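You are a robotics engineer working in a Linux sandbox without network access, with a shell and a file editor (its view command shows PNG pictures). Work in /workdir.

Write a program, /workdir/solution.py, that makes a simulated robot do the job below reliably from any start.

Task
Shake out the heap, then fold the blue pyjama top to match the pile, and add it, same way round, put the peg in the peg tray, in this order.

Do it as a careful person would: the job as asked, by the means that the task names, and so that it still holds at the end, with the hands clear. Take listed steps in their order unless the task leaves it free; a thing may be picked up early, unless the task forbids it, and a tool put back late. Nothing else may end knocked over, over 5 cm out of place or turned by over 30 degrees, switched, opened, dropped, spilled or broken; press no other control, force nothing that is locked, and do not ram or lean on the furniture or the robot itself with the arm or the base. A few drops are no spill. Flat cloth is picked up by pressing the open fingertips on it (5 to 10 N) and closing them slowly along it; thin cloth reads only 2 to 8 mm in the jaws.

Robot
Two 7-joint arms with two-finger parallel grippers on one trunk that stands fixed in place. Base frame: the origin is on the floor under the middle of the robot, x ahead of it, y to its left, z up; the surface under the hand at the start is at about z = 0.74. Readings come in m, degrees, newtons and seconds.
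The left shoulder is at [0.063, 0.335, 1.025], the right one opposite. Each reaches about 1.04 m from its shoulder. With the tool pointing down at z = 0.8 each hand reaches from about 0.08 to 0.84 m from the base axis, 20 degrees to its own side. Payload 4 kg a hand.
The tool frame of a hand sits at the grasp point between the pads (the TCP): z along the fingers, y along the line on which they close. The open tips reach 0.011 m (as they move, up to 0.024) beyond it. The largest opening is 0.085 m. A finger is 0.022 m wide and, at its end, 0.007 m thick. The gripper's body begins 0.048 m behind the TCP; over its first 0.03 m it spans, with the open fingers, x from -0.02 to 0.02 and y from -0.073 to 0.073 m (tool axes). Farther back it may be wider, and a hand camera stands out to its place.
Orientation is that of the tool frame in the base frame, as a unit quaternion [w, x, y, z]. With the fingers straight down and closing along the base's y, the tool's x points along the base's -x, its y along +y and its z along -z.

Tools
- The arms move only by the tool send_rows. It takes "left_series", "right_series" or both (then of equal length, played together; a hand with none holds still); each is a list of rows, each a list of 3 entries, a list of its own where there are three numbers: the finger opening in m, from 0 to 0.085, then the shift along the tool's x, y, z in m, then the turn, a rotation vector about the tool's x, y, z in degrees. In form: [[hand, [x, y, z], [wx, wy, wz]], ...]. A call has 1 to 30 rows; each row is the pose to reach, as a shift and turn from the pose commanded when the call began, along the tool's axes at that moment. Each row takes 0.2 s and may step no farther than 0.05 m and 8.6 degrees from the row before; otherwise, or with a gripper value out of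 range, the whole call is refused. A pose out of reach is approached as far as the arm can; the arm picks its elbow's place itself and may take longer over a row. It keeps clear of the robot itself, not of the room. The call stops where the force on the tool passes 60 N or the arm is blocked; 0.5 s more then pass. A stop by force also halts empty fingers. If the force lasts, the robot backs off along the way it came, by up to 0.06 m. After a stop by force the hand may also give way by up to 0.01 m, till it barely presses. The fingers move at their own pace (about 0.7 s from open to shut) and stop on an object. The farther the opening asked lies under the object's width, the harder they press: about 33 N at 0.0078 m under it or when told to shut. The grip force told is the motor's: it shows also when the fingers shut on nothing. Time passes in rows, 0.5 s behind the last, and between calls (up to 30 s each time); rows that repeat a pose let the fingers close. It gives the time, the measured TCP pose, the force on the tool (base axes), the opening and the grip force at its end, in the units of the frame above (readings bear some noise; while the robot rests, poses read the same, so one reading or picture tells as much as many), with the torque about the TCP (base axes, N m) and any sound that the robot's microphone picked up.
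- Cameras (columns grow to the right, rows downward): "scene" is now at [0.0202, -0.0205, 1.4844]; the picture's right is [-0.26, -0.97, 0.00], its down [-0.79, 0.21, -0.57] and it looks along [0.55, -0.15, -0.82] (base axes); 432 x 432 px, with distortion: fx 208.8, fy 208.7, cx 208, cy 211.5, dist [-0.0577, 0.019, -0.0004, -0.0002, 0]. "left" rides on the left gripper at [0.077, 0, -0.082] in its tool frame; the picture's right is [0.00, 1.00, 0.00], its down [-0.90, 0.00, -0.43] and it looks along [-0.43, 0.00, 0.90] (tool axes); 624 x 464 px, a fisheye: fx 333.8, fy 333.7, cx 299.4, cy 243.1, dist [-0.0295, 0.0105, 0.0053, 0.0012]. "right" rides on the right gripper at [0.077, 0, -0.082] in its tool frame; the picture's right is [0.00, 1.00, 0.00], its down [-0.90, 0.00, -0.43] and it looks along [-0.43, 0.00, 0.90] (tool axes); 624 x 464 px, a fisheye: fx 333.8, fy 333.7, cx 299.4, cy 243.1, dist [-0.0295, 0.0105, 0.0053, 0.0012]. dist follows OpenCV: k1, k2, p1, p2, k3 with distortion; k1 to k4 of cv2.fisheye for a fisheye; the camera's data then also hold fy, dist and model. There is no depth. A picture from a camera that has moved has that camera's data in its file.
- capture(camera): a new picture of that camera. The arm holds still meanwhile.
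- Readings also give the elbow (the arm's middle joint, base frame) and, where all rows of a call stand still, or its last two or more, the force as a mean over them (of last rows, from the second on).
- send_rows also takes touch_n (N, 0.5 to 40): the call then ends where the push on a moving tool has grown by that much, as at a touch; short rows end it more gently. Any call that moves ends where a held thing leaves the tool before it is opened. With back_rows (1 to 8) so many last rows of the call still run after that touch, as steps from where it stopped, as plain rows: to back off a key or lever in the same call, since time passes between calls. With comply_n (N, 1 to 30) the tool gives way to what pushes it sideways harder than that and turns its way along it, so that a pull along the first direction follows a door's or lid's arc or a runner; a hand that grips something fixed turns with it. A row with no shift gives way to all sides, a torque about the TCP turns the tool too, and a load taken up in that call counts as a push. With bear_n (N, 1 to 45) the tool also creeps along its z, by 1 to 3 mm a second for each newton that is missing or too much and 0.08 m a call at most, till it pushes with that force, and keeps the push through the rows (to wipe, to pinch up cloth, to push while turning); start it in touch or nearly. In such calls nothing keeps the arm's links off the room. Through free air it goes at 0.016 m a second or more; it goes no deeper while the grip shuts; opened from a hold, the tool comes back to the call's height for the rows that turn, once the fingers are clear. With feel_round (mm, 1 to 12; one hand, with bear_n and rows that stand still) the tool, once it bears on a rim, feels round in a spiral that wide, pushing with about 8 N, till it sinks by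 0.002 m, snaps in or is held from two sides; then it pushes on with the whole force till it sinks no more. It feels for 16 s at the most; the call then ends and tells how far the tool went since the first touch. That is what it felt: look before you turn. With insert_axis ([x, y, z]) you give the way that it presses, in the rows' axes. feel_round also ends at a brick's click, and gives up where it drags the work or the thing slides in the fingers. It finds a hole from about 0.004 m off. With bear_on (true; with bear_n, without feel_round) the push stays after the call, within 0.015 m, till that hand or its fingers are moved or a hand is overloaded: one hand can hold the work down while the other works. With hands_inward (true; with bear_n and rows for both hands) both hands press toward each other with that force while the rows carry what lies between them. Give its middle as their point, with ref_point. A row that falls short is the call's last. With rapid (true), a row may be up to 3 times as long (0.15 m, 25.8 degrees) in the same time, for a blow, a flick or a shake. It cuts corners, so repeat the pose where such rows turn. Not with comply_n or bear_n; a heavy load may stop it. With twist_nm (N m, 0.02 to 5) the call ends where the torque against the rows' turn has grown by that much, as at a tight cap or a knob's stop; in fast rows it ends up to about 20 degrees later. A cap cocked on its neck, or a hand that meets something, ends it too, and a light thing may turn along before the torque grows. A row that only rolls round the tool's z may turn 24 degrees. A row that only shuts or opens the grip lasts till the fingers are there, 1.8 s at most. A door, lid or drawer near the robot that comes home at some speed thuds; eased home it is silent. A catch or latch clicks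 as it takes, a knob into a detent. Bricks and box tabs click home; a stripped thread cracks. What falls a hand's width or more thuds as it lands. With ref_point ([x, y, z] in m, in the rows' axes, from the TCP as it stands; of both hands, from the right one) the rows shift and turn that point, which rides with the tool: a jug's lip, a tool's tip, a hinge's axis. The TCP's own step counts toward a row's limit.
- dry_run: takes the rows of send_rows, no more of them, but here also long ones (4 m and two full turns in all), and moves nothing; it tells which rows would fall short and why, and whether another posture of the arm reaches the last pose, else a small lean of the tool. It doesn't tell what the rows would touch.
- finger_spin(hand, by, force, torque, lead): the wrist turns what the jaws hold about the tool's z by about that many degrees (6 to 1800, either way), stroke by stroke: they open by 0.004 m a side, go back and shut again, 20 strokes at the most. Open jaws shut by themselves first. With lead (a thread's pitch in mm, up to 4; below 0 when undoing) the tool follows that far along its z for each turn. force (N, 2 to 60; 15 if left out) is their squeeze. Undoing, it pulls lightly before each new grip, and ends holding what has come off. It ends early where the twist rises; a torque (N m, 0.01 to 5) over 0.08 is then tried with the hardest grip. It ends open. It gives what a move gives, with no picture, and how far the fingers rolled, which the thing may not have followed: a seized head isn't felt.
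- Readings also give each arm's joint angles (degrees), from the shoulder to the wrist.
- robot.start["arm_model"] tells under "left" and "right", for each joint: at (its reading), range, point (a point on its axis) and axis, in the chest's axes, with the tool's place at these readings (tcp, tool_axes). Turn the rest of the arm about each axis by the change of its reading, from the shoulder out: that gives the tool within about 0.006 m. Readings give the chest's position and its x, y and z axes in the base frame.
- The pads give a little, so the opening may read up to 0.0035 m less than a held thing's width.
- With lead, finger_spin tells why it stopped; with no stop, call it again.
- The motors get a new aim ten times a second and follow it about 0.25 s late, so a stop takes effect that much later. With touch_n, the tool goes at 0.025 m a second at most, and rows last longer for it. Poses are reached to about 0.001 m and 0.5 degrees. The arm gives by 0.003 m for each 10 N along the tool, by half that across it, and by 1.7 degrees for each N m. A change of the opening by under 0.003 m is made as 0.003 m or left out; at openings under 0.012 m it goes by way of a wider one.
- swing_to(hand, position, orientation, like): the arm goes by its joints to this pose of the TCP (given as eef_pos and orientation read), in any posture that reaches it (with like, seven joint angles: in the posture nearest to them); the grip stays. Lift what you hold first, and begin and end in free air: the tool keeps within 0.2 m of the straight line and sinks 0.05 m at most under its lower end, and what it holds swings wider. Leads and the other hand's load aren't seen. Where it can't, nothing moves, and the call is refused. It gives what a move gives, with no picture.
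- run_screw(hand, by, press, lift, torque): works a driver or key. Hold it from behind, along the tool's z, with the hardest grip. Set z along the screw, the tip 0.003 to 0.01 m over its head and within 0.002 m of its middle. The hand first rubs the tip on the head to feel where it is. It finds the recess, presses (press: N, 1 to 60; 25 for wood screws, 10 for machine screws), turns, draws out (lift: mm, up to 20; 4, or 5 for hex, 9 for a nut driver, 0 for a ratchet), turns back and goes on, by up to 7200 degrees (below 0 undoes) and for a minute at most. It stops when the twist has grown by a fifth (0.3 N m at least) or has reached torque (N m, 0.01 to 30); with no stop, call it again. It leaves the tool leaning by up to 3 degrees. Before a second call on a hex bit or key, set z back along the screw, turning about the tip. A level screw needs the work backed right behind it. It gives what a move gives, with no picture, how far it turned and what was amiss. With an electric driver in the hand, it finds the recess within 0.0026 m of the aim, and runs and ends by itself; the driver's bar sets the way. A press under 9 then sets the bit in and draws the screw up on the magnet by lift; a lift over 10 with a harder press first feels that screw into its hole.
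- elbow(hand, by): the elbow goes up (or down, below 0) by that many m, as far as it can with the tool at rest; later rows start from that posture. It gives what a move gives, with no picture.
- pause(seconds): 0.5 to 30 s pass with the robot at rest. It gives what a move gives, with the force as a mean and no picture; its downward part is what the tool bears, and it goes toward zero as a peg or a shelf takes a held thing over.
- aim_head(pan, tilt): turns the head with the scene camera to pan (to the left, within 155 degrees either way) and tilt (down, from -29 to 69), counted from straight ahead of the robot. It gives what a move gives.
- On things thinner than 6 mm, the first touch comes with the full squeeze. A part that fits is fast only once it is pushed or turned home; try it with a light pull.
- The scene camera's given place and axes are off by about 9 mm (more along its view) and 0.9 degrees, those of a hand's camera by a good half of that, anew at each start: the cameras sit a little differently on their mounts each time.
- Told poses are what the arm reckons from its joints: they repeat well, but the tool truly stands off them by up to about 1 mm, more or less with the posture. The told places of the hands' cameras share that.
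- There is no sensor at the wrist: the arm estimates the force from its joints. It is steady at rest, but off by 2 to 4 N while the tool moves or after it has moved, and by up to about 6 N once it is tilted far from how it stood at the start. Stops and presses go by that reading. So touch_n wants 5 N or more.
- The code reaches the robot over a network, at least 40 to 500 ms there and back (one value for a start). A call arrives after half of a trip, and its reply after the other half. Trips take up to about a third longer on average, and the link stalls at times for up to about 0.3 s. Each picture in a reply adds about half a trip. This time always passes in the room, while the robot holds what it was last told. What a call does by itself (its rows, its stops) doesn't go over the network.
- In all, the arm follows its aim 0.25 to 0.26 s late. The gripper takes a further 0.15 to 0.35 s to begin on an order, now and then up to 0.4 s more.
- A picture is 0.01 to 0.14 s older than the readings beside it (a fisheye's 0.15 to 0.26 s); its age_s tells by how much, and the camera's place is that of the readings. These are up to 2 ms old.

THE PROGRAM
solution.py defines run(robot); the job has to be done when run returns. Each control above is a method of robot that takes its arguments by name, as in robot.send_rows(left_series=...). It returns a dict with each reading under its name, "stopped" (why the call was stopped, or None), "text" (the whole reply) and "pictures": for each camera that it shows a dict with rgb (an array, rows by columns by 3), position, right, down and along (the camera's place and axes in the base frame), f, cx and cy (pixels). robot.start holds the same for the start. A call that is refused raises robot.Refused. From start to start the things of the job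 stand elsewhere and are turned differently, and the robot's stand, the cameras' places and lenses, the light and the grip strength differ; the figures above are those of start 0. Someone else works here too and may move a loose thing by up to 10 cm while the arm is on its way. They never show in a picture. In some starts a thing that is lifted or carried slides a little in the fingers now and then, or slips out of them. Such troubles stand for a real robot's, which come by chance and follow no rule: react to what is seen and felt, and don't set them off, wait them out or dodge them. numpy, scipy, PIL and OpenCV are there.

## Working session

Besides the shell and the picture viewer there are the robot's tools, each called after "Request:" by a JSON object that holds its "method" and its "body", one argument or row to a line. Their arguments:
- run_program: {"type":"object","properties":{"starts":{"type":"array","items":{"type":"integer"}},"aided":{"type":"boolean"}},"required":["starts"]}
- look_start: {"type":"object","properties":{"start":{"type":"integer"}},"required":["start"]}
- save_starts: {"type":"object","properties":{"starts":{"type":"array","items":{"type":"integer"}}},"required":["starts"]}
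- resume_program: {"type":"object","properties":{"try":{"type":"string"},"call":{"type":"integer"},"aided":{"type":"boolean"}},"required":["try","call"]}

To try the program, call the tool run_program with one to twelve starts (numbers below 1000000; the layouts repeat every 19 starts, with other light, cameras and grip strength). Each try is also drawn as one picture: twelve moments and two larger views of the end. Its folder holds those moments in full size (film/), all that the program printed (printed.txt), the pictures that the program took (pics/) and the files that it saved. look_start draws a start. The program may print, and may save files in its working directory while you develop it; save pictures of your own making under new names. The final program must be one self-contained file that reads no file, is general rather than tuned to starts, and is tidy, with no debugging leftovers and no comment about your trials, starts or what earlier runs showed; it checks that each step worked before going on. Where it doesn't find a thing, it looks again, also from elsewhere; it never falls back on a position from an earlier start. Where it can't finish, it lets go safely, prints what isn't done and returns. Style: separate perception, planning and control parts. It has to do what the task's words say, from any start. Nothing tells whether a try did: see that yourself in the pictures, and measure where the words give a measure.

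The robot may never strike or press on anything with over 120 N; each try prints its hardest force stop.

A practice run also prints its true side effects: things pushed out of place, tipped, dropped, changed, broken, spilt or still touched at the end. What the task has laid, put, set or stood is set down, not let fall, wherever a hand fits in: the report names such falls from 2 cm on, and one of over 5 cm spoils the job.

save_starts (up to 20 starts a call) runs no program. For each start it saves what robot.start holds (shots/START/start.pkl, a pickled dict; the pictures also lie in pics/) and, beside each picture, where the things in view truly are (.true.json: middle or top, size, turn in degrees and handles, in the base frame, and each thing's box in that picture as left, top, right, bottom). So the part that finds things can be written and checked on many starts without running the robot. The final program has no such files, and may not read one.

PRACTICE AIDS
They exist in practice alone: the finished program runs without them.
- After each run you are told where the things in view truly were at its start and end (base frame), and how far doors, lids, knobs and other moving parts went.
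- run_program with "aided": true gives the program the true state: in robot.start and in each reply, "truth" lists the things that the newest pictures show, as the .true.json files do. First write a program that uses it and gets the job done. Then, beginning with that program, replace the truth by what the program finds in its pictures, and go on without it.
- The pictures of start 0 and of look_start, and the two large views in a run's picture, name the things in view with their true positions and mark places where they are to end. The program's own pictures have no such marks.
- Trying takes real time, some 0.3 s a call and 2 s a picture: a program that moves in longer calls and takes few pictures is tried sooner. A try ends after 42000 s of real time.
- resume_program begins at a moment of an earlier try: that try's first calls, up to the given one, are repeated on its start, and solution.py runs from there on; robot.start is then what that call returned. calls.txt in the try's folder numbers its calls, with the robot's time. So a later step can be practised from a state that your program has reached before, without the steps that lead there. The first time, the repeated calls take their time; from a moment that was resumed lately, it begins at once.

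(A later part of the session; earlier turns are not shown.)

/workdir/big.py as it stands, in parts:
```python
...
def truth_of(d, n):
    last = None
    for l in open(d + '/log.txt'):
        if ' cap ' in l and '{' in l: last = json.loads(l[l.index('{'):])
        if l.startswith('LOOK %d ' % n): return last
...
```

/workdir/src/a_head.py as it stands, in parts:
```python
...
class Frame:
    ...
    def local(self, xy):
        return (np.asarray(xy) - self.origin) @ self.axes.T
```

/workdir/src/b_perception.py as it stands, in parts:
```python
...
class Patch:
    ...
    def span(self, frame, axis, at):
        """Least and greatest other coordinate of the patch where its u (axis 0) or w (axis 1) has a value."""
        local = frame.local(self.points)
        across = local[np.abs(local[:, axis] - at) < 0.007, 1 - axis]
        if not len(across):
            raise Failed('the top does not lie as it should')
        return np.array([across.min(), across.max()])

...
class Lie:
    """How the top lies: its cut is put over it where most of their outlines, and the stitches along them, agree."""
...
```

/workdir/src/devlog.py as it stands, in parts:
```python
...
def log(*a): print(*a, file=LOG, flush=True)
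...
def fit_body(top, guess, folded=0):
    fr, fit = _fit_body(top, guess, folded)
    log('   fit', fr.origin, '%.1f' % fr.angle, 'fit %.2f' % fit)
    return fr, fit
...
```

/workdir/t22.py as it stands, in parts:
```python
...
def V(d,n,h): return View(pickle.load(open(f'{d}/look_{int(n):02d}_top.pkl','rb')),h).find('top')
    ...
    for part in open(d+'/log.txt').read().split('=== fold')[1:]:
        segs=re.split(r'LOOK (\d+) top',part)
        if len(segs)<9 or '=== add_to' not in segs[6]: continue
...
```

View /workdir/view/a.png

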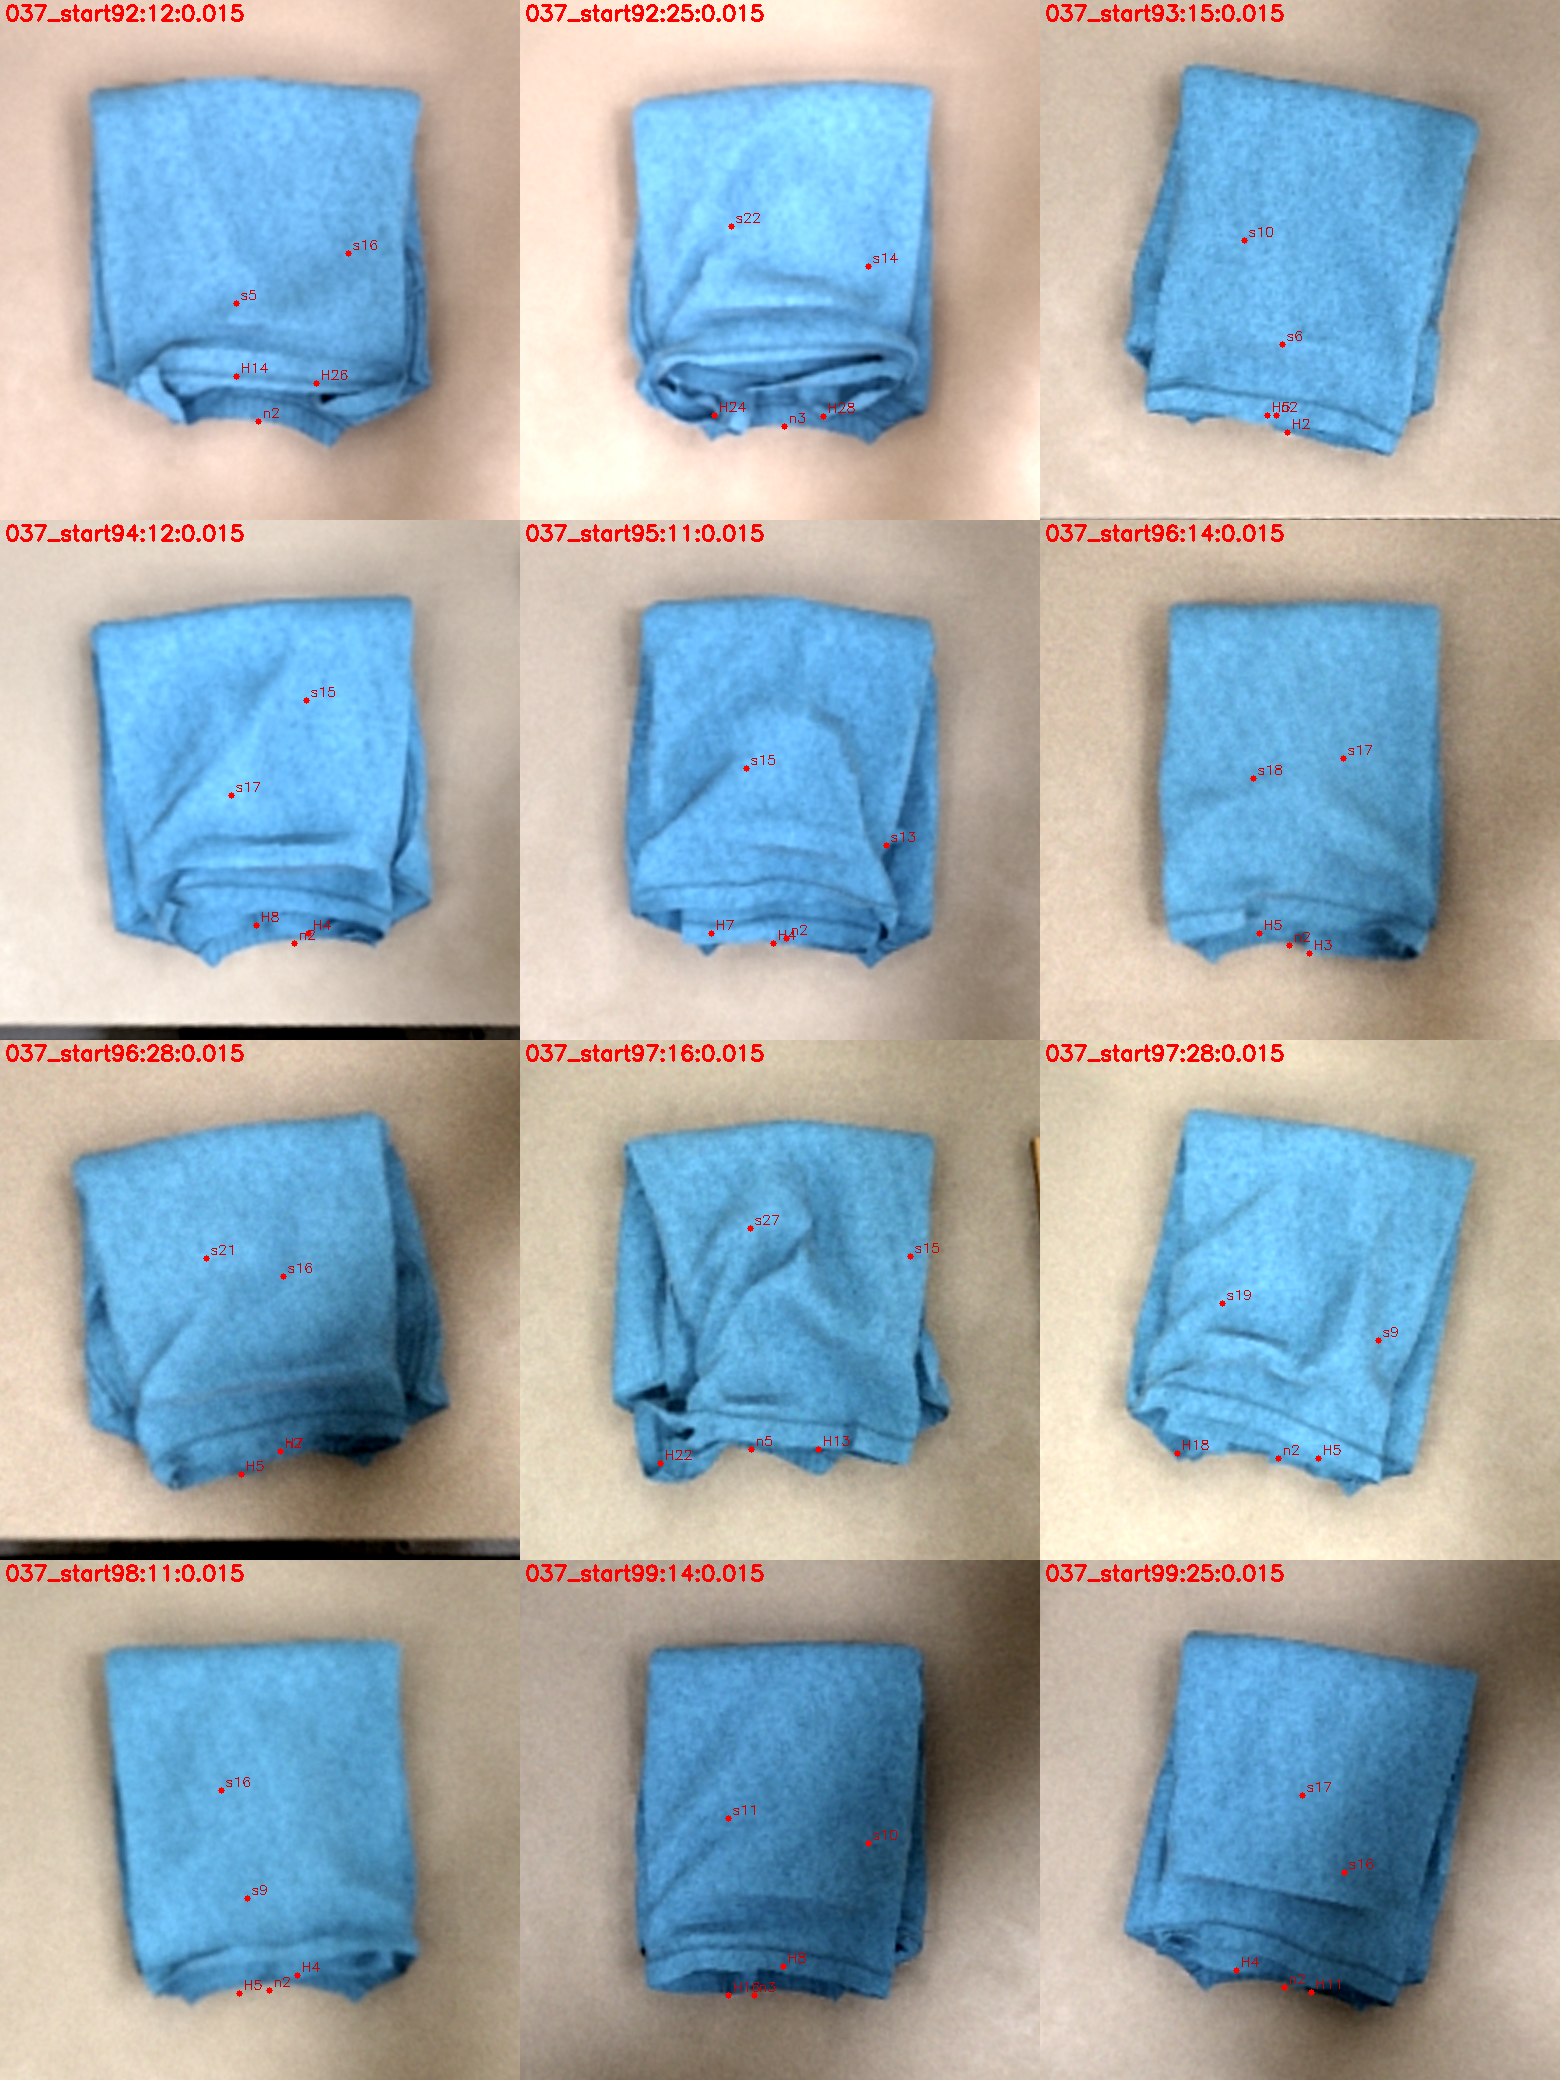

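```bash
cd /workdir && cat t22.py | head -20; cat sv.py; sed -n '/=== fold/,/LOOK 14 top/p' runs/037_start96/log.txt | cut -c1-260 | head -70
```

```text
"""breakdown of the hem fold's plan"""
from sv import *
import re,os,t6
def V(d,n,h): return View(pickle.load(open(f'{d}/look_{int(n):02d}_top.pkl','rb')),h).find('top')
def detail(pl,ways):
    c,r=pl.cheapest(ways); B=[]; out=['%.2f'%c]
    for h in r:
        arm=pl.arms[h]; q=r[h].posture[None]; Q=[];b=[];err=0
        P=r[h].poses
        for (s,f),(e,l) in zip(P,P[1:]):
            for t in (0.3,0.65,1):
                pos=s+(e-s)*t; q=arm.follow(q,pos[None],Rotation.concatenate([f*Rotation.from_rotvec((f.inv()*l).as_rotvec()*t)])); Q.append(q[0]); b.append(arm.balls(q)[0]); err=max(err,length(b[-1][14]-pos))
        Q=np.array(Q); m=np.minimum(Q-arm.low,arm.high-Q); s=np.maximum(0,1-m/arm.COMFORT)**2; i=s.sum(1).argmax()
        out.append('%s leg %d q %s strain %.2f err %.3f'%(h[0],i//3,Q[i].round().astype(int).tolist(),s[i].sum(),err)); B.append(np.array(b))
    g=length(B[0][:,:,None]-B[1][:,None])-Arm.RADII[:,None]-Arm.RADII; k=np.unravel_index(g.argmin(),g.shape)
    return ' | '.join(out+['gap %.3f leg %d balls %d %d'%(g.min(),k[0]//3,k[1],k[2])]).replace(', ',' ')
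if __name__=='__main__':
 for a in sys.argv[1:]:
  for d in sorted(glob.glob('runs/'+a+'*')):
    for part in open(d+'/log.txt').read().split('=== fold')[1:]:
import pickle,sys,glob,cv2,json,numpy as np,geo
exec(''.join(open(f).read() for f in sorted(glob.glob('src/[a-c]_*.py'))))
np.set_printoptions(precision=3, suppress=True, linewidth=200, legacy='1.25')
def load(run): return pickle.load(open(glob.glob(f'runs/{run}/survey.pkl')[0],'rb'))
def cam(path,opening=0.085):
    c=geo.load(path); c['axes']=np.array([c[n] for n in ('right','down','along')]); c['position']=np.array(c['position'])
    A=np.array([[0,1,0],[-0.902,0,-0.431],[-0.431,0,0.902]])
    R=Rotation.from_matrix(c['axes'].T@A); c['clear']=clear_pixels(c,c['position']-R.apply(CAMERA),R,opening); return c
def px(xy): return tuple(((CORNER-np.asarray(xy)[:2])/CELL)[::-1].round().astype(int).tolist())
def lefts(pat): return [f for f in sorted(glob.glob(f'runs/{pat}/pics/*_left.png')) if '000_' not in f and geo.load(f)['position'][2]>1.25]
=== fold (after call 129, t=405)
   plan ['left', 'right'] cost 0.17
   plan ['left', 'right'] cost 0.87
   route left [[0.696, -0.099, 0.746], [0.696, -0.081, 0.785], [0.696, -0.036, 0.803], [0.697, 0.008, 0.792], [0.697, 0.027, 0.76]] tilts [22, 12, 19, 23, 32, 42, 42]
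   route right [[0.433, -0.143, 0.744], [0.434, -0.116, 0.802], [0.434, -0.051, 0.83], [0.435, 0.014, 0.814], [0.435, 0.041, 0.769]] tilts [0, 0, 10, 21, 32, 36, 33]
#130 rows1 4s t=409.7 | L p[0.513,0.13,1.23] f[-1.2,0.5,-0.6] w0.0285 q[12,10,-14,66,1,81,67] | R p[0.436,-0.46,1.147] f[0.6,-0.2,0.1] w0.0279 q[-44,9,-16,80,-12,87,119]
#131 swing_to 6s t=416.3 | L p[0.687,-0.097,0.94] f[-0.4,-0.8,2.0] w0.0285 q[31,54,-19,46,27,61,-48] | R p[0.437,-0.46,1.147] f[1.2,-0.5,0.2] w0.0279 q[-44,9,-16,80,-12,87,119]
#132 swing_to 7s t=424.4 | L p[0.687,-0.097,0.94] f[-0.1,-0.2,-0.5] w0.0285 q[31,54,-19,46,27,61,-48] | R p[0.433,-0.143,0.938] f[0.8,-0.5,0.2] w0.0279 q[25,21,-2,101,0,58,-27]
#133 rows6 16s t=426.4 | L p[0.692,-0.099,0.77] f[1.1,-0.3,-0.5] w0.0285 q[34,75,-16,29,25,69,-44] | R p[0.434,-0.144,0.768] f[-0.3,-0.5,1.3] w0.0285 q[26,39,-1,112,1,29,-28]
#134 rows6 bear_n 117s t=430.6 | L p[0.694,-0.099,0.768] f[-0.6,0.3,6.5] w0.0024 q[34,75,-16,29,25,68,-44] | R p[0.435,-0.142,0.768] f[0.3,1.2,7.7] w0.0024 q[26,39,-1,112,1,29,-28]
#135 rows3 58s t=432.6 | L p[0.693,-0.073,0.804] f[-1.3,-0.9,0.5] w0.0024 q[18,65,-27,51,18,50,-35] | R p[0.434,-0.112,0.823] f[-0.8,0.6,0.1] w0.0024 q[41,37,7,101,6,48,-40]
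#136 rows8 84s t=435.5 | L p[0.697,0.043,0.777] f[0.6,-1.2,-1.1] w0.0024 q[-11,76,-48,58,4,50,-4] | R p[0.434,0.055,0.786] f[0.6,0.8,-1.0] w0.0024 q[63,68,14,50,11,90,-61]
#137 rows1 36s t=436.9 | L p[0.697,0.043,0.777] f[0.5,-1.3,-1.0] w0.0225 q[-11,76,-48,58,4,50,-4] | R p[0.434,0.055,0.786] f[0.7,0.7,-1.0] w0.0225 q[63,68,14,50,11,90,-61]
#138 rows1 25s t=437.9 | L p[0.697,0.054,0.777] f[0.6,-0.5,0.0] w0.0225 q[-12,76,-48,58,4,51,-4] | R p[0.434,0.066,0.786] f[1.5,-0.8,-0.5] w0.0225 q[63,70,14,46,11,93,-61]
#139 rows5 20s t=439.6 | L p[0.696,0.042,0.948] f[-0.8,0.9,0.0] w0.0225 q[-10,63,-50,52,1,64,-13] | R p[0.432,0.053,0.959] f[1.5,0.2,0.3] w0.0225 q[65,52,15,50,14,100,-58]
#140 swing_to 8s t=449.3 | L p[0.696,0.043,0.947] f[-0.6,-1.0,-1.2] w0.0225 q[-10,63,-50,52,1,64,-13] | R p[0.437,-0.46,1.147] f[-0.2,-0.4,-2.2] w0.0225 q[-41,9,-13,80,-12,87,119]
#141 swing_to 5s t=454.2 | L p[0.513,0.13,1.23] f[0.8,-0.5,-2.8] w0.0225 q[9,11,-17,66,2,82,67] | R p[0.437,-0.46,1.147] f[-0.3,-0.5,-1.3] w0.0225 q[-41,9,-13,80,-12,87,119]
#142 rows1 2s t=456.0 | L p[0.513,0.13,1.23] f[0.7,-0.5,-2.8] w0.0852 q[9,11,-17,66,2,82,67] | R p[0.437,-0.46,1.147] f[-0.3,-0.5,-1.2] w0.0225 q[-41,9,-13,80,-12,87,119]
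#143 cap left {"top_z": 0.768, "own_corners": [[0.731, 0.18, 0.742], [0.736, 0.032, 0.753], [0.433, 0.016, 0.764], [0.413, 0.194, 0.741]], "lies_open": 0.7, "neck": [0.316, 0.05, 0.742]}
LOOK 12 top mid [0.521 0.084] area 0.1037 whole True rect [0.436 0.289] 179.6 print False
   fit [0.735 0.036] -181.2 fit 1.00
   plan ['left', 'right'] cost 0.86
   plan ['left', 'right'] cost 0.88
   route left [[0.71, 0.187, 0.744], [0.71, 0.17, 0.78], [0.709, 0.131, 0.799], [0.708, 0.091, 0.792], [0.707, 0.074, 0.766]] tilts [5, 0, 10, 21, 31, 41, 42]
   route right [[0.389, 0.227, 0.746], [0.388, 0.206, 0.794], [0.387, 0.154, 0.818], [0.386, 0.103, 0.808], [0.386, 0.082, 0.773]] tilts [12, 11, 19, 29, 39, 49, 49]
#144 rows1 2s t=458.5 | L p[0.513,0.13,1.23] f[0.8,-0.6,-2.7] w0.0285 q[9,11,-17,66,2,82,67] | R p[0.437,-0.46,1.147] f[-0.3,-0.5,-1.2] w0.0285 q[-41,9,-13,80,-12,87,119]
#145 swing_to 5s t=463.6 | L p[0.708,0.188,0.938] f[-0.8,-1.8,0.1] w0.0285 q[-2,56,-44,48,37,81,152] | R p[0.437,-0.46,1.147] f[-0.4,-0.2,-1.0] w0.0285 q[-41,9,-13,80,-12,87,119]
#146 swing_to 9s t=474.5 | L p[0.708,0.188,0.939] f[0.0,-0.9,0.1] w0.0285 q[-2,56,-44,48,37,81,152] | R p[0.393,0.223,0.94] f[1.1,-1.0,-2.1] w0.0285 q[53,50,-1,50,-12,78,-82]
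#147 rows6 15s t=476.4 | L p[0.71,0.187,0.768] f[-1.0,-3.4,0.7] w0.0285 q[0,70,-40,49,39,71,151] | R p[0.391,0.224,0.77] f[-0.2,-0.2,-0.7] w0.0285 q[52,62,-2,56,-11,64,-80]
#148 rows6 bear_n 240s t=484.4 | L p[0.711,0.185,0.767] f[0.7,-1.5,6.8] w0.0024 q[-1,70,-40,50,40,70,151] | R p[0.391,0.226,0.768] f[0.8,0.2,6.8] w0.0072 q[52,62,-2,56,-11,63,-79]
#149 rows3 54s t=486.1 | L p[0.708,0.166,0.799] f[0.7,-1.6,-0.8] w0.0024 q[8,67,-34,48,43,76,145] | R p[0.39,0.199,0.813] f[-0.1,-0.2,-0.6] w0.0045 q[44,52,-9,74,-16,50,-70]
#150 rows7 91s t=488.9 | L p[0.698,0.063,0.783] f[-0.2,-0.8,-1.2] w0.0024 q[35,70,-15,51,60,74,104] | R p[0.39,0.064,0.789] f[-1.5,0.5,0.3] w0.0039 q[-9,65,-50,112,-29,12,-15]
#151 rows1 49s t=490.9 | L p[0.697,0.062,0.783] f[0.3,0.3,0.0] w0.0225 q[35,70,-15,51,60,74,104] | R p[0.39,0.064,0.789] f[-0.3,0.9,0.3] w0.0219 q[-9,66,-50,112,-29,11,-14]
#152 rows1 19s t=491.6 | L p[0.696,0.051,0.784] f[0.9,-0.2,-0.3] w0.0225 q[36,72,-15,48,59,76,104] | R p[0.389,0.052,0.789] f[-0.8,1.3,-0.2] w0.0219 q[-11,66,-50,113,-28,12,-14]
#153 rows5 30s t=493.6 | L p[0.697,0.062,0.954] f[0.2,-1.0,0.4] w0.0225 q[34,57,-18,48,58,84,112] | R p[0.39,0.064,0.959] f[-1.2,-0.3,-0.8] w0.0219 q[-10,40,-51,108,-33,33,-29]
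#154 swing_to 8s t=502.5 | L p[0.697,0.062,0.954] f[0.6,-1.2,-0.3] w0.0225 q[34,57,-18,49,58,84,112] | R p[0.437,-0.459,1.146] f[1.7,0.1,-1.0] w0.0219 q[-45,9,-18,80,-11,87,118]
#155 swing_to 4s t=506.2 | L p[0.512,0.13,1.231] f[0.6,0.6,-2.0] w0.0225 q[9,11,-17,66,2,82,66] | R p[0.437,-0.459,1.146] f[1.5,-0.2,-1.0] w0.0219 q[-45,9,-18,80,-11,87,118]
#156 rows1 1s t=507.8 | L p[0.512,0.13,1.231] f[-0.1,-0.6,-0.5] w0.0849 q[9,11,-17,66,2,82,66] | R p[0.437,-0.459,1.146] f[1.3,-0.1,-0.9] w0.0219 q[-45,9,-18,80,-11,87,118]
#157 cap left {"top_z": 0.784, "own_corners": [[0.734, 0.073, 0.751], [0.739, 0.041, 0.754], [0.433, 0.024, 0.764], [0.42, 0.078, 0.759]], "lies_open": 0.47, "neck": [0.315, 0.057, 0.742]}
LOOK 13 top mid [0.527 0.048] area 0.0689 whole True rect [0.436 0.166] 0.4 print False
   plan ['left', 'right'] cost 0.17
   route left [[0.722, 0.111, 0.747], [0.669, 0.111, 0.855], [0.542, 0.11, 0.903], [0.414, 0.11, 0.866], [0.362, 0.11, 0.77]] tilts [11, 0, 3, 5, 9, 11, 11]
   route right [[0.726, -0.013, 0.749], [0.672, -0.013, 0.859], [0.542, -0.014, 0.908], [0.412, -0.014, 0.87], [0.358, -0.014, 0.772]] tilts [20, 11, 12, 13, 14, 16, 16]
#158 rows1 2s t=509.9 | L p[0.512,0.13,1.231] f[-0.3,-0.5,-0.3] w0.0339 q[9,11,-17,66,2,82,66] | R p[0.437,-0.459,1.146] f[1.4,-0.2,-0.8] w0.0339 q[-45,9,-18,80,-11,87,118]
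#159 swing_to 10s t=521.9 | L p[0.512,0.13,1.231] f[-1.1,0.3,0.1] w0.0339 q[9,11,-17,66,2,82,66] | R p[0.722,-0.02,0.942] f[-0.8,0.8,0.3] w0.0339 q[19,52,-3,46,-11,66,-106]
#160 swing_to 8s t=531.5 | L p[0.717,0.113,0.941] f[-2.7,-0.3,1.5] w0.0339 q[19,49,2,51,-2,68,-107] | R p[0.722,-0.02,0.942] f[-1.0,0.2,0.8] w0.0339 q[19,52,-3,46,-11,66,-106]
#161 rows6 12s t=533.5 | L p[0.722,0.111,0.771] f[0.9,-0.9,0.4] w0.0339 q[19,70,3,36,-3,74,-108] | R p[0.725,-0.017,0.773] f[-0.3,0.2,0.5] w0.0339 q[20,74,0,29,-11,74,-107]
#162 rows6 bear_n 276s t=541.7 | L p[0.723,0.11,0.769] f[-1.5,-2.5,7.6] w0.0081 q[19,70,3,36,-3,74,-107] | R p[0.726,-0.014,0.768] f[-1.9,-0.6,7.0] w0.0084 q[20,74,-1,29,-12,73,-107]
#163 rows6 58s t=543.6 | L p[0.668,0.111,0.875] f[-0.2,-0.9,0.5] w0.0036 q[22,52,4,56,-2,69,-109] | R p[0.671,-0.017,0.879] f[-1.1,-0.2,-0.3] w0.0075 q[22,55,0,52,-11,67,-108]
#164 rows14 113s t=547.1 | L p[0.357,0.108,0.794] f[1.4,-1.7,0.6] w0.0036 q[53,30,12,130,9,12,-141] | R p[0.353,-0.019,0.795] f[0.2,-0.4,-0.5] w0.0075 q[49,32,3,127,-10,5,-126]
#165 rows1 39s t=548.3 | L p[0.357,0.109,0.794] f[0.8,-1.7,0.8] w0.0216 q[52,30,12,130,9,12,-141] | R p[0.353,-0.019,0.795] f[-0.1,-0.4,-0.7] w0.0225 q[49,32,3,127,-10,5,-126]
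#166 rows1 21s t=549.1 | L p[0.345,0.11,0.794] f[0.8,-1.4,0.0] w0.0216 q[55,29,13,132,8,11,-142] | R p[0.342,-0.019,0.795] f[0.1,-0.4,0.0] w0.0225 q[51,31,4,128,-11,4,-127]
#167 rows5 35s t=550.9 | L p[0.356,0.11,0.964] f[0.3,-1.2,-1.1] w0.0216 q[56,8,14,116,8,47,-137] | R p[0.354,-0.019,0.966] f[-1.2,-0.2,-0.8] w0.0225 q[55,10,10,114,-2,39,-133]
#168 swing_to 11s t=564.3 | L p[0.357,0.11,0.964] f[-2.2,-0.8,0.0] w0.0216 q[56,8,14,116,8,47,-137] | R p[0.437,-0.46,1.146] f[1.3,0.1,0.0] w0.0225 q[-41,9,-13,80,-12,87,119]
#169 swing_to 9s t=575.2 | L p[0.437,0.122,1.15] f[-0.6,-1.1,-0.1] w0.0216 q[35,0,7,92,0,66,63] | R p[0.437,-0.46,1.146] f[1.5,-0.3,-0.4] w0.0225 q[-41,9,-13,80,-12,87,119]
#170 rows1 1s t=576.8 | L p[0.438,0.123,1.15] f[0.0,0.2,0.6] w0.0852 q[35,-1,7,92,0,66,64] | R p[0.437,-0.46,1.146] f[1.6,-0.4,-0.4] w0.0225 q[-41,9,-13,80,-12,87,119]
#171 cap left {"top_z": 0.785, "own_corners": [[0.332, 0.074, 0.745], [0.32, 0.044, 0.743], [0.437, 0.024, 0.757], [0.425, 0.078, 0.758]], "lies_open": 0.24, "neck": [0.325, 0.056, 0.742]}
LOOK 14 top mid [0.426 0.049] area 0.0339 whole True rect [0.214 0.17 ] 0.0 print False
=== fold (after call 338, t=1181)
   plan ['left', 'right'] cost 0.01
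   plan ['left', 'right'] cost 1.10
   route left [[0.631, -0.086, 0.744], [0.629, -0.068, 0.783], [0.623, -0.025, 0.801], [0.617, 0.018, 0.791], [0.615, 0.035, 0.76]] tilts [11, 0, 10, 21, 32, 43, 43]
   route right [[0.36, -0.15, 0.744], [0.357, -0.129, 0.79], [0.35, -0.08, 0.813], [0.344, -0.03, 0.802], [0.341, -0.01, 0.768]] tilts [0, 0, 10, 21, 32, 43, 43]
#339 rows1 4s t=1186.8 | L p[0.512,0.13,1.23] f[-1.5,0.6,1.3] w0.0276 q[12,10,-13,66,1,82,68] | R p[0.437,-0.46,1.146] f[-0.7,-0.3,0.0] w0.0276 q[-42,9,-14,80,-12,88,119]
#340 swing_to 5s t=1193.2 | L p[0.628,-0.083,0.939] f[-0.1,0.2,0.4] w0.0276 q[37,51,2,48,-2,69,-43] | R p[0.437,-0.46,1.146] f[0.3,0.9,0.0] w0.0276 q[-42,9,-14,80,-12,87,119]
#341 swing_to 6s t=1201.1 | L p[0.627,-0.083,0.939] f[-0.9,-0.4,1.6] w0.0276 q[37,51,2,48,-2,69,-43] | R p[0.359,-0.15,0.938] f[1.0,0.0,1.3] w0.0276 q[29,14,-2,113,0,54,-24]
#342 rows6 8s t=1203.0 | L p[0.63,-0.086,0.768] f[-1.1,-1.4,0.8] w0.0276 q[36,72,2,31,-3,77,-43] | R p[0.362,-0.15,0.773] f[-1.3,-0.3,11.3] w0.0279 q[30,34,-1,124,2,22,-26]
#343 rows6 bear_n 112s t=1210.6 | L p[0.632,-0.086,0.767] f[-0.7,-0.5,6.3] w0.0027 q[37,72,3,32,-2,76,-43] | R p[0.361,-0.15,0.766] f[-0.4,-0.2,5.2] w0.0000 q[30,35,-1,125,2,20,-25]
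#344 rows1 12s t=1211.4 | L p[0.632,-0.086,0.767] f[-0.2,-0.8,6.0] w0.0027 q[37,72,3,32,-2,76,-43] | R p[0.361,-0.152,0.789] f[0.1,-0.4,-1.5] w0.0000 q[30,31,-1,124,2,24,-25]
#345 rows1 20s t=1212.8 | L p[0.632,-0.086,0.767] f[-0.2,-0.7,6.3] w0.0027 q[37,72,3,32,-2,76,-43] | R p[0.361,-0.152,0.789] f[0.1,-0.6,-1.3] w0.0348 q[30,31,-1,124,2,24,-25]
```

```bash
cd /workdir && python3 big2.py 037_start96:11 037_start96:12 037_start96:13 037_start90:20 037_start90:21 037_start90:22 037_start92:9 037_start92:10 037_start92:11 037_start94:9 037_start94:10 037_start94:11
```

```text
(no output)
```

View /workdir/view/a.png

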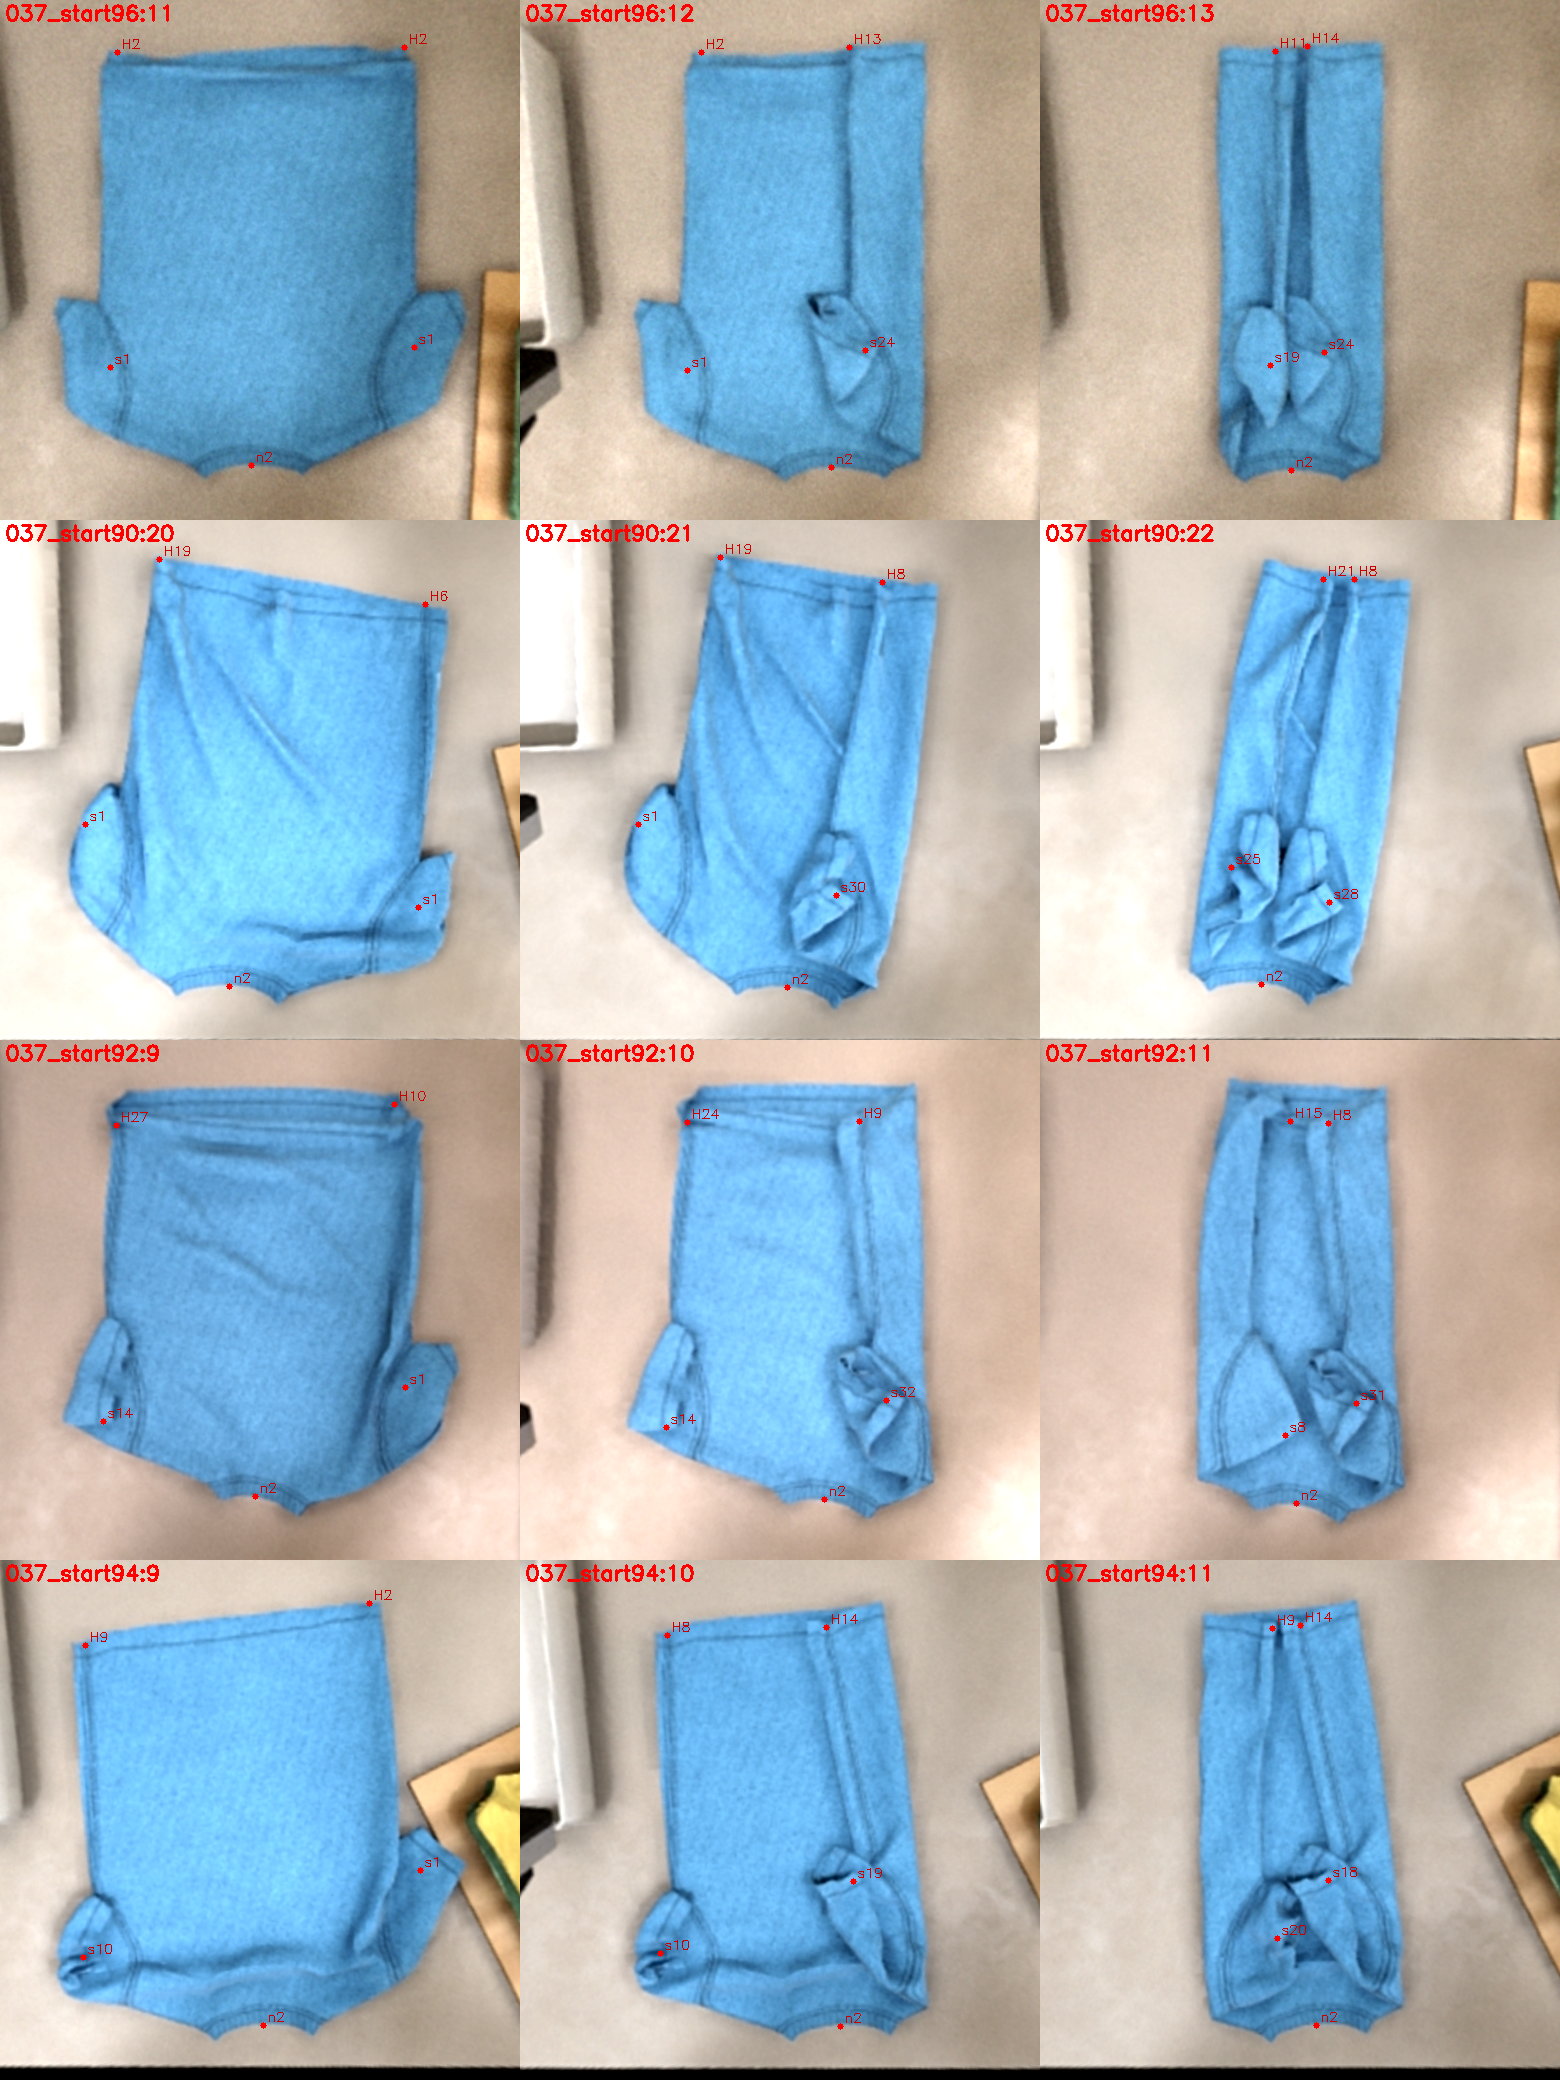

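```bash
cd /workdir && cat > t33.py <<'E'
"""what the sleeve crease depends on"""
from sv import *
import re,os,t6
from big import truth_of
from t22 import V
A=[]
for a in sys.argv[1:]:
  for d in sorted(glob.glob('runs/'+a+'*')):
    txt=open(d+'/log.txt').read(); parts=txt.split('=== fold')
    for pre,part in zip(parts,parts[1:]):
        segs=re.split(r'LOOK (\d+) top',part)
        if len(segs)<5 or '===' in segs[0]+segs[2]: continue
        n0=re.findall(r'LOOK (\d+) top',pre)[-1]; flat=V(d,n0,0.004); body=fit_body(flat,Lie(flat).frame)[0]
        half=V(d,segs[1],0.01); s=V(d,segs[3],0.01)
        for seg,nb,after,k in ((segs[0],n0,half,1),(segs[2],segs[1],s,0)):
            side=2*k-1
            R=[(h,body.local(np.array(json.loads(m))[:,:2])) for h,m in re.findall(r'route (\w+) (\[\[.*?\]\])',seg)[:2]]; R.sort(key=lambda r:r[1][0,0])
            h,r=R[1]; L=seg.split('\n'); i=[j for j,l in enumerate(L) if 'bear_n' in l]
            W=[float(re.findall(r' w(0\.\d+)',l)[h=='right'])*1000 for l in L[i[-1]:i[-1]+3]]
            c=np.array(truth_of(d,int(nb))['own_corners'][2:]); c=c[np.argmax(body.local(c[:,:2])[:,1]*side)]; cl=body.local(c[:2])*(1,side)
            e=np.mean([abs(after.span(body,0,u)[k]) for u in (0.27,0.3,0.33,0.36)])-abs(r[0,1]+r[-1,1])/2
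            A.append((e*1000,side,len(i),*W,r[0,0]*1000,abs(r[0,1])*1000,abs(r[0,1]-r[-1,1])*1000,cl[0]*1000,cl[1]*1000,(c[2]-0.74)*1000,f'{d[5:]}:{nb}'))
A.sort(); pickle.dump(A,open('/tmp/t33.pkl','wb'))
for a in A: print('%4.0f side %2d tries %d jaw %.1f %.1f %.1f pinch u %.0f w %.0f travel %.0f cuff u %.0f w %.0f z %.0f %s'%a)
E
python3 t33.py 033 037
```

```text
 -26 side -1 tries 1 jaw 7.2 4.5 3.9 pinch u 337 w 175 travel 145 cuff u 313 w 143 z 1 037_start96:12
 -21 side -1 tries 1 jaw 2.6 2.6 2.3 pinch u 330 w 166 travel 138 cuff u 281 w 170 z 1 037_start90:21
 -20 side -1 tries 1 jaw 2.7 2.7 2.7 pinch u 318 w 164 travel 138 cuff u 266 w 154 z 1 033_start74:11
 -20 side -1 tries 1 jaw 3.2 3.2 3.2 pinch u 336 w 180 travel 177 cuff u 320 w 145 z 1 033_start78:14
 -19 side -1 tries 1 jaw 5.9 3.1 3.1 pinch u 282 w 182 travel 153 cuff u 291 w 132 z 5 037_start100:15
 -19 side -1 tries 1 jaw 2.8 2.8 2.8 pinch u 322 w 168 travel 154 cuff u 268 w 158 z 1 033_start79:15
 -19 side -1 tries 1 jaw 6.4 3.6 3.6 pinch u 334 w 184 travel 177 cuff u 317 w 158 z 1 033_start71:16
 -18 side -1 tries 1 jaw 3.2 3.2 2.9 pinch u 331 w 185 travel 180 cuff u 308 w 164 z 1 033_start75:11
 -17 side -1 tries 1 jaw 5.3 3.3 3.3 pinch u 330 w 173 travel 138 cuff u 283 w 150 z 1 037_start89:10
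 -17 side  1 tries 1 jaw 4.8 4.5 4.5 pinch u 338 w 188 travel 172 cuff u 314 w 158 z 1 037_start100:14
 -15 side  1 tries 1 jaw 2.3 2.3 2.3 pinch u 309 w 202 travel 199 cuff u 303 w 191 z 4 037_start99:22
 -15 side -1 tries 1 jaw 3.3 2.6 2.6 pinch u 282 w 179 travel 151 cuff u 289 w 173 z 1 037_start90:10
 -15 side  1 tries 1 jaw 7.2 2.9 2.9 pinch u 300 w 194 travel 214 cuff u 295 w 174 z 1 033_start83:9
 -15 side -1 tries 1 jaw 5.6 3.6 3.2 pinch u 331 w 183 travel 179 cuff u 311 w 164 z 1 033_start85:9
 -14 side  1 tries 1 jaw 3.3 2.2 2.2 pinch u 334 w 183 travel 160 cuff u 310 w 154 z 1 037_start97:25
 -14 side  1 tries 1 jaw 3.3 3.3 3.3 pinch u 330 w 185 travel 165 cuff u 298 w 185 z 1 037_start89:9
 -14 side  1 tries 1 jaw 3.2 2.8 2.8 pinch u 290 w 176 travel 162 cuff u 302 w 144 z 1 033_start79:14
 -13 side -1 tries 1 jaw 3.3 2.6 2.6 pinch u 287 w 181 travel 162 cuff u 292 w 174 z 8 037_start98:9
 -13 side -1 tries 1 jaw 1.9 1.9 1.9 pinch u 315 w 223 travel 225 cuff u 326 w 226 z 15 037_start99:23
 -13 side  1 tries 1 jaw 2.9 2.3 2.3 pinch u 315 w 218 travel 233 cuff u 316 w 219 z 8 037_start93:12
 -13 side  1 tries 1 jaw 8.0 2.3 2.3 pinch u 326 w 177 travel 153 cuff u 286 w 163 z 1 033_start74:10
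 -13 side  1 tries 1 jaw 6.7 3.6 3.6 pinch u 336 w 179 travel 154 cuff u 305 w 155 z 1 037_start95:8
 -12 side  1 tries 1 jaw 2.4 2.4 2.4 pinch u 290 w 194 travel 184 cuff u 296 w 158 z 1 037_start96:11
 -12 side  1 tries 1 jaw 3.1 3.1 3.1 pinch u 294 w 181 travel 158 cuff u 290 w 151 z 1 037_start91:7
 -12 side  1 tries 1 jaw 2.3 2.3 2.3 pinch u 315 w 183 travel 163 cuff u 286 w 197 z 1 037_start90:9
 -12 side -1 tries 1 jaw 2.2 2.2 2.2 pinch u 307 w 181 travel 155 cuff u 261 w 189 z 2 037_start97:14
 -12 side  1 tries 1 jaw 3.0 3.0 3.0 pinch u 350 w 164 travel 124 cuff u 315 w 147 z 1 037_start99:11
 -11 side -1 tries 1 jaw 2.3 2.3 2.3 pinch u 325 w 177 travel 164 cuff u 303 w 159 z 6 037_start99:12
 -11 side -1 tries 1 jaw 2.2 2.2 1.9 pinch u 330 w 183 travel 178 cuff u 299 w 174 z 1 033_start76:13
 -11 side  1 tries 1 jaw 2.9 2.9 2.5 pinch u 327 w 182 travel 164 cuff u 286 w 165 z 1 033_start78:13
 -11 side -1 tries 1 jaw 2.9 2.9 2.5 pinch u 335 w 168 travel 162 cuff u 304 w 150 z 1 033_start73:12
 -10 side  1 tries 1 jaw 3.7 3.7 3.3 pinch u 290 w 181 travel 158 cuff u 304 w 154 z 1 033_start76:12
 -10 side  1 tries 1 jaw 5.7 5.3 3.4 pinch u 290 w 179 travel 154 cuff u 272 w 169 z 1 037_start94:9
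 -10 side -1 tries 1 jaw 5.1 2.7 2.3 pinch u 327 w 177 travel 186 cuff u 300 w 162 z 1 033_start70:10
 -10 side -1 tries 1 jaw 7.0 3.3 3.0 pinch u 330 w 178 travel 148 cuff u 300 w 158 z 1 037_start97:26
 -10 side  1 tries 1 jaw 6.8 3.2 3.2 pinch u 349 w 174 travel 147 cuff u 307 w 139 z 1 033_start71:15
 -10 side  1 tries 1 jaw 2.9 2.9 2.9 pinch u 340 w 176 travel 154 cuff u 312 w 153 z 1 033_start72:14
  -9 side -1 tries 1 jaw 7.3 3.5 3.5 pinch u 325 w 186 travel 173 cuff u 338 w 173 z 26 037_start89:28
  -9 side  1 tries 1 jaw 5.6 5.3 4.0 pinch u 345 w 175 travel 148 cuff u 358 w 150 z 22 037_start98:8
  -9 side  1 tries 1 jaw 4.8 2.9 2.9 pinch u 332 w 183 travel 162 cuff u 304 w 156 z 7 037_start89:27
  -8 side -1 tries 1 jaw 2.4 2.4 2.4 pinch u 301 w 192 travel 174 cuff u 291 w 178 z 7 037_start95:9
  -8 side  1 tries 1 jaw 3.2 3.2 3.2 pinch u 338 w 177 travel 150 cuff u 292 w 177 z 7 037_start92:22
  -7 side  1 tries 1 jaw 3.6 3.2 3.2 pinch u 350 w 166 travel 132 cuff u 305 w 151 z 1 033_start75:10
  -7 side  1 tries 1 jaw 2.4 2.4 2.4 pinch u 290 w 180 travel 157 cuff u 300 w 138 z 1 037_start92:9
  -7 side  1 tries 1 jaw 2.1 2.1 2.1 pinch u 329 w 170 travel 140 cuff u 304 w 149 z 5 033_start73:11
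  -7 side  1 tries 1 jaw 2.3 2.3 2.3 pinch u 327 w 193 travel 182 cuff u 297 w 172 z 1 037_start90:20
  -5 side -1 tries 1 jaw 2.0 2.0 2.0 pinch u 306 w 171 travel 150 cuff u 277 w 159 z 1 037_start92:23
  -4 side  1 tries 1 jaw 6.8 2.7 2.4 pinch u 345 w 161 travel 121 cuff u 314 w 138 z 1 033_start85:8
  -4 side  1 tries 1 jaw 7.8 4.4 4.1 pinch u 292 w 150 travel 95 cuff u 286 w 126 z 1 037_start97:13
  -4 side  1 tries 1 jaw 4.7 2.3 2.3 pinch u 350 w 184 travel 166 cuff u 353 w 150 z 13 033_start70:9
  -4 side -1 tries 1 jaw 2.4 2.4 1.9 pinch u 328 w 174 travel 141 cuff u 340 w 126 z 15 037_start91:8
  -3 side -1 tries 1 jaw 2.4 2.4 2.4 pinch u 315 w 169 travel 167 cuff u 295 w 150 z 1 033_start72:15
  -2 side -1 tries 1 jaw 2.3 2.3 2.3 pinch u 313 w 212 travel 263 cuff u 312 w 215 z 4 033_start83:10
  -2 side -1 tries 1 jaw 2.7 2.7 2.7 pinch u 330 w 187 travel 157 cuff u 318 w 170 z 10 037_start94:10
  -2 side -1 tries 1 jaw 2.4 2.4 2.4 pinch u 281 w 211 travel 208 cuff u 287 w 173 z 1 037_start96:26
  -0 side  1 tries 2 jaw 2.7 2.7 2.7 pinch u 306 w 173 travel 141 cuff u 304 w 210 z 29 037_start96:25
   0 side -1 tries 1 jaw 6.0 3.1 2.9 pinch u 338 w 170 travel 133 cuff u 362 w 124 z 13 037_start93:13
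   3 side -1 tries 1 jaw 6.0 2.7 2.7 pinch u 316 w 192 travel 175 cuff u 328 w 163 z 14 037_start92:10
```

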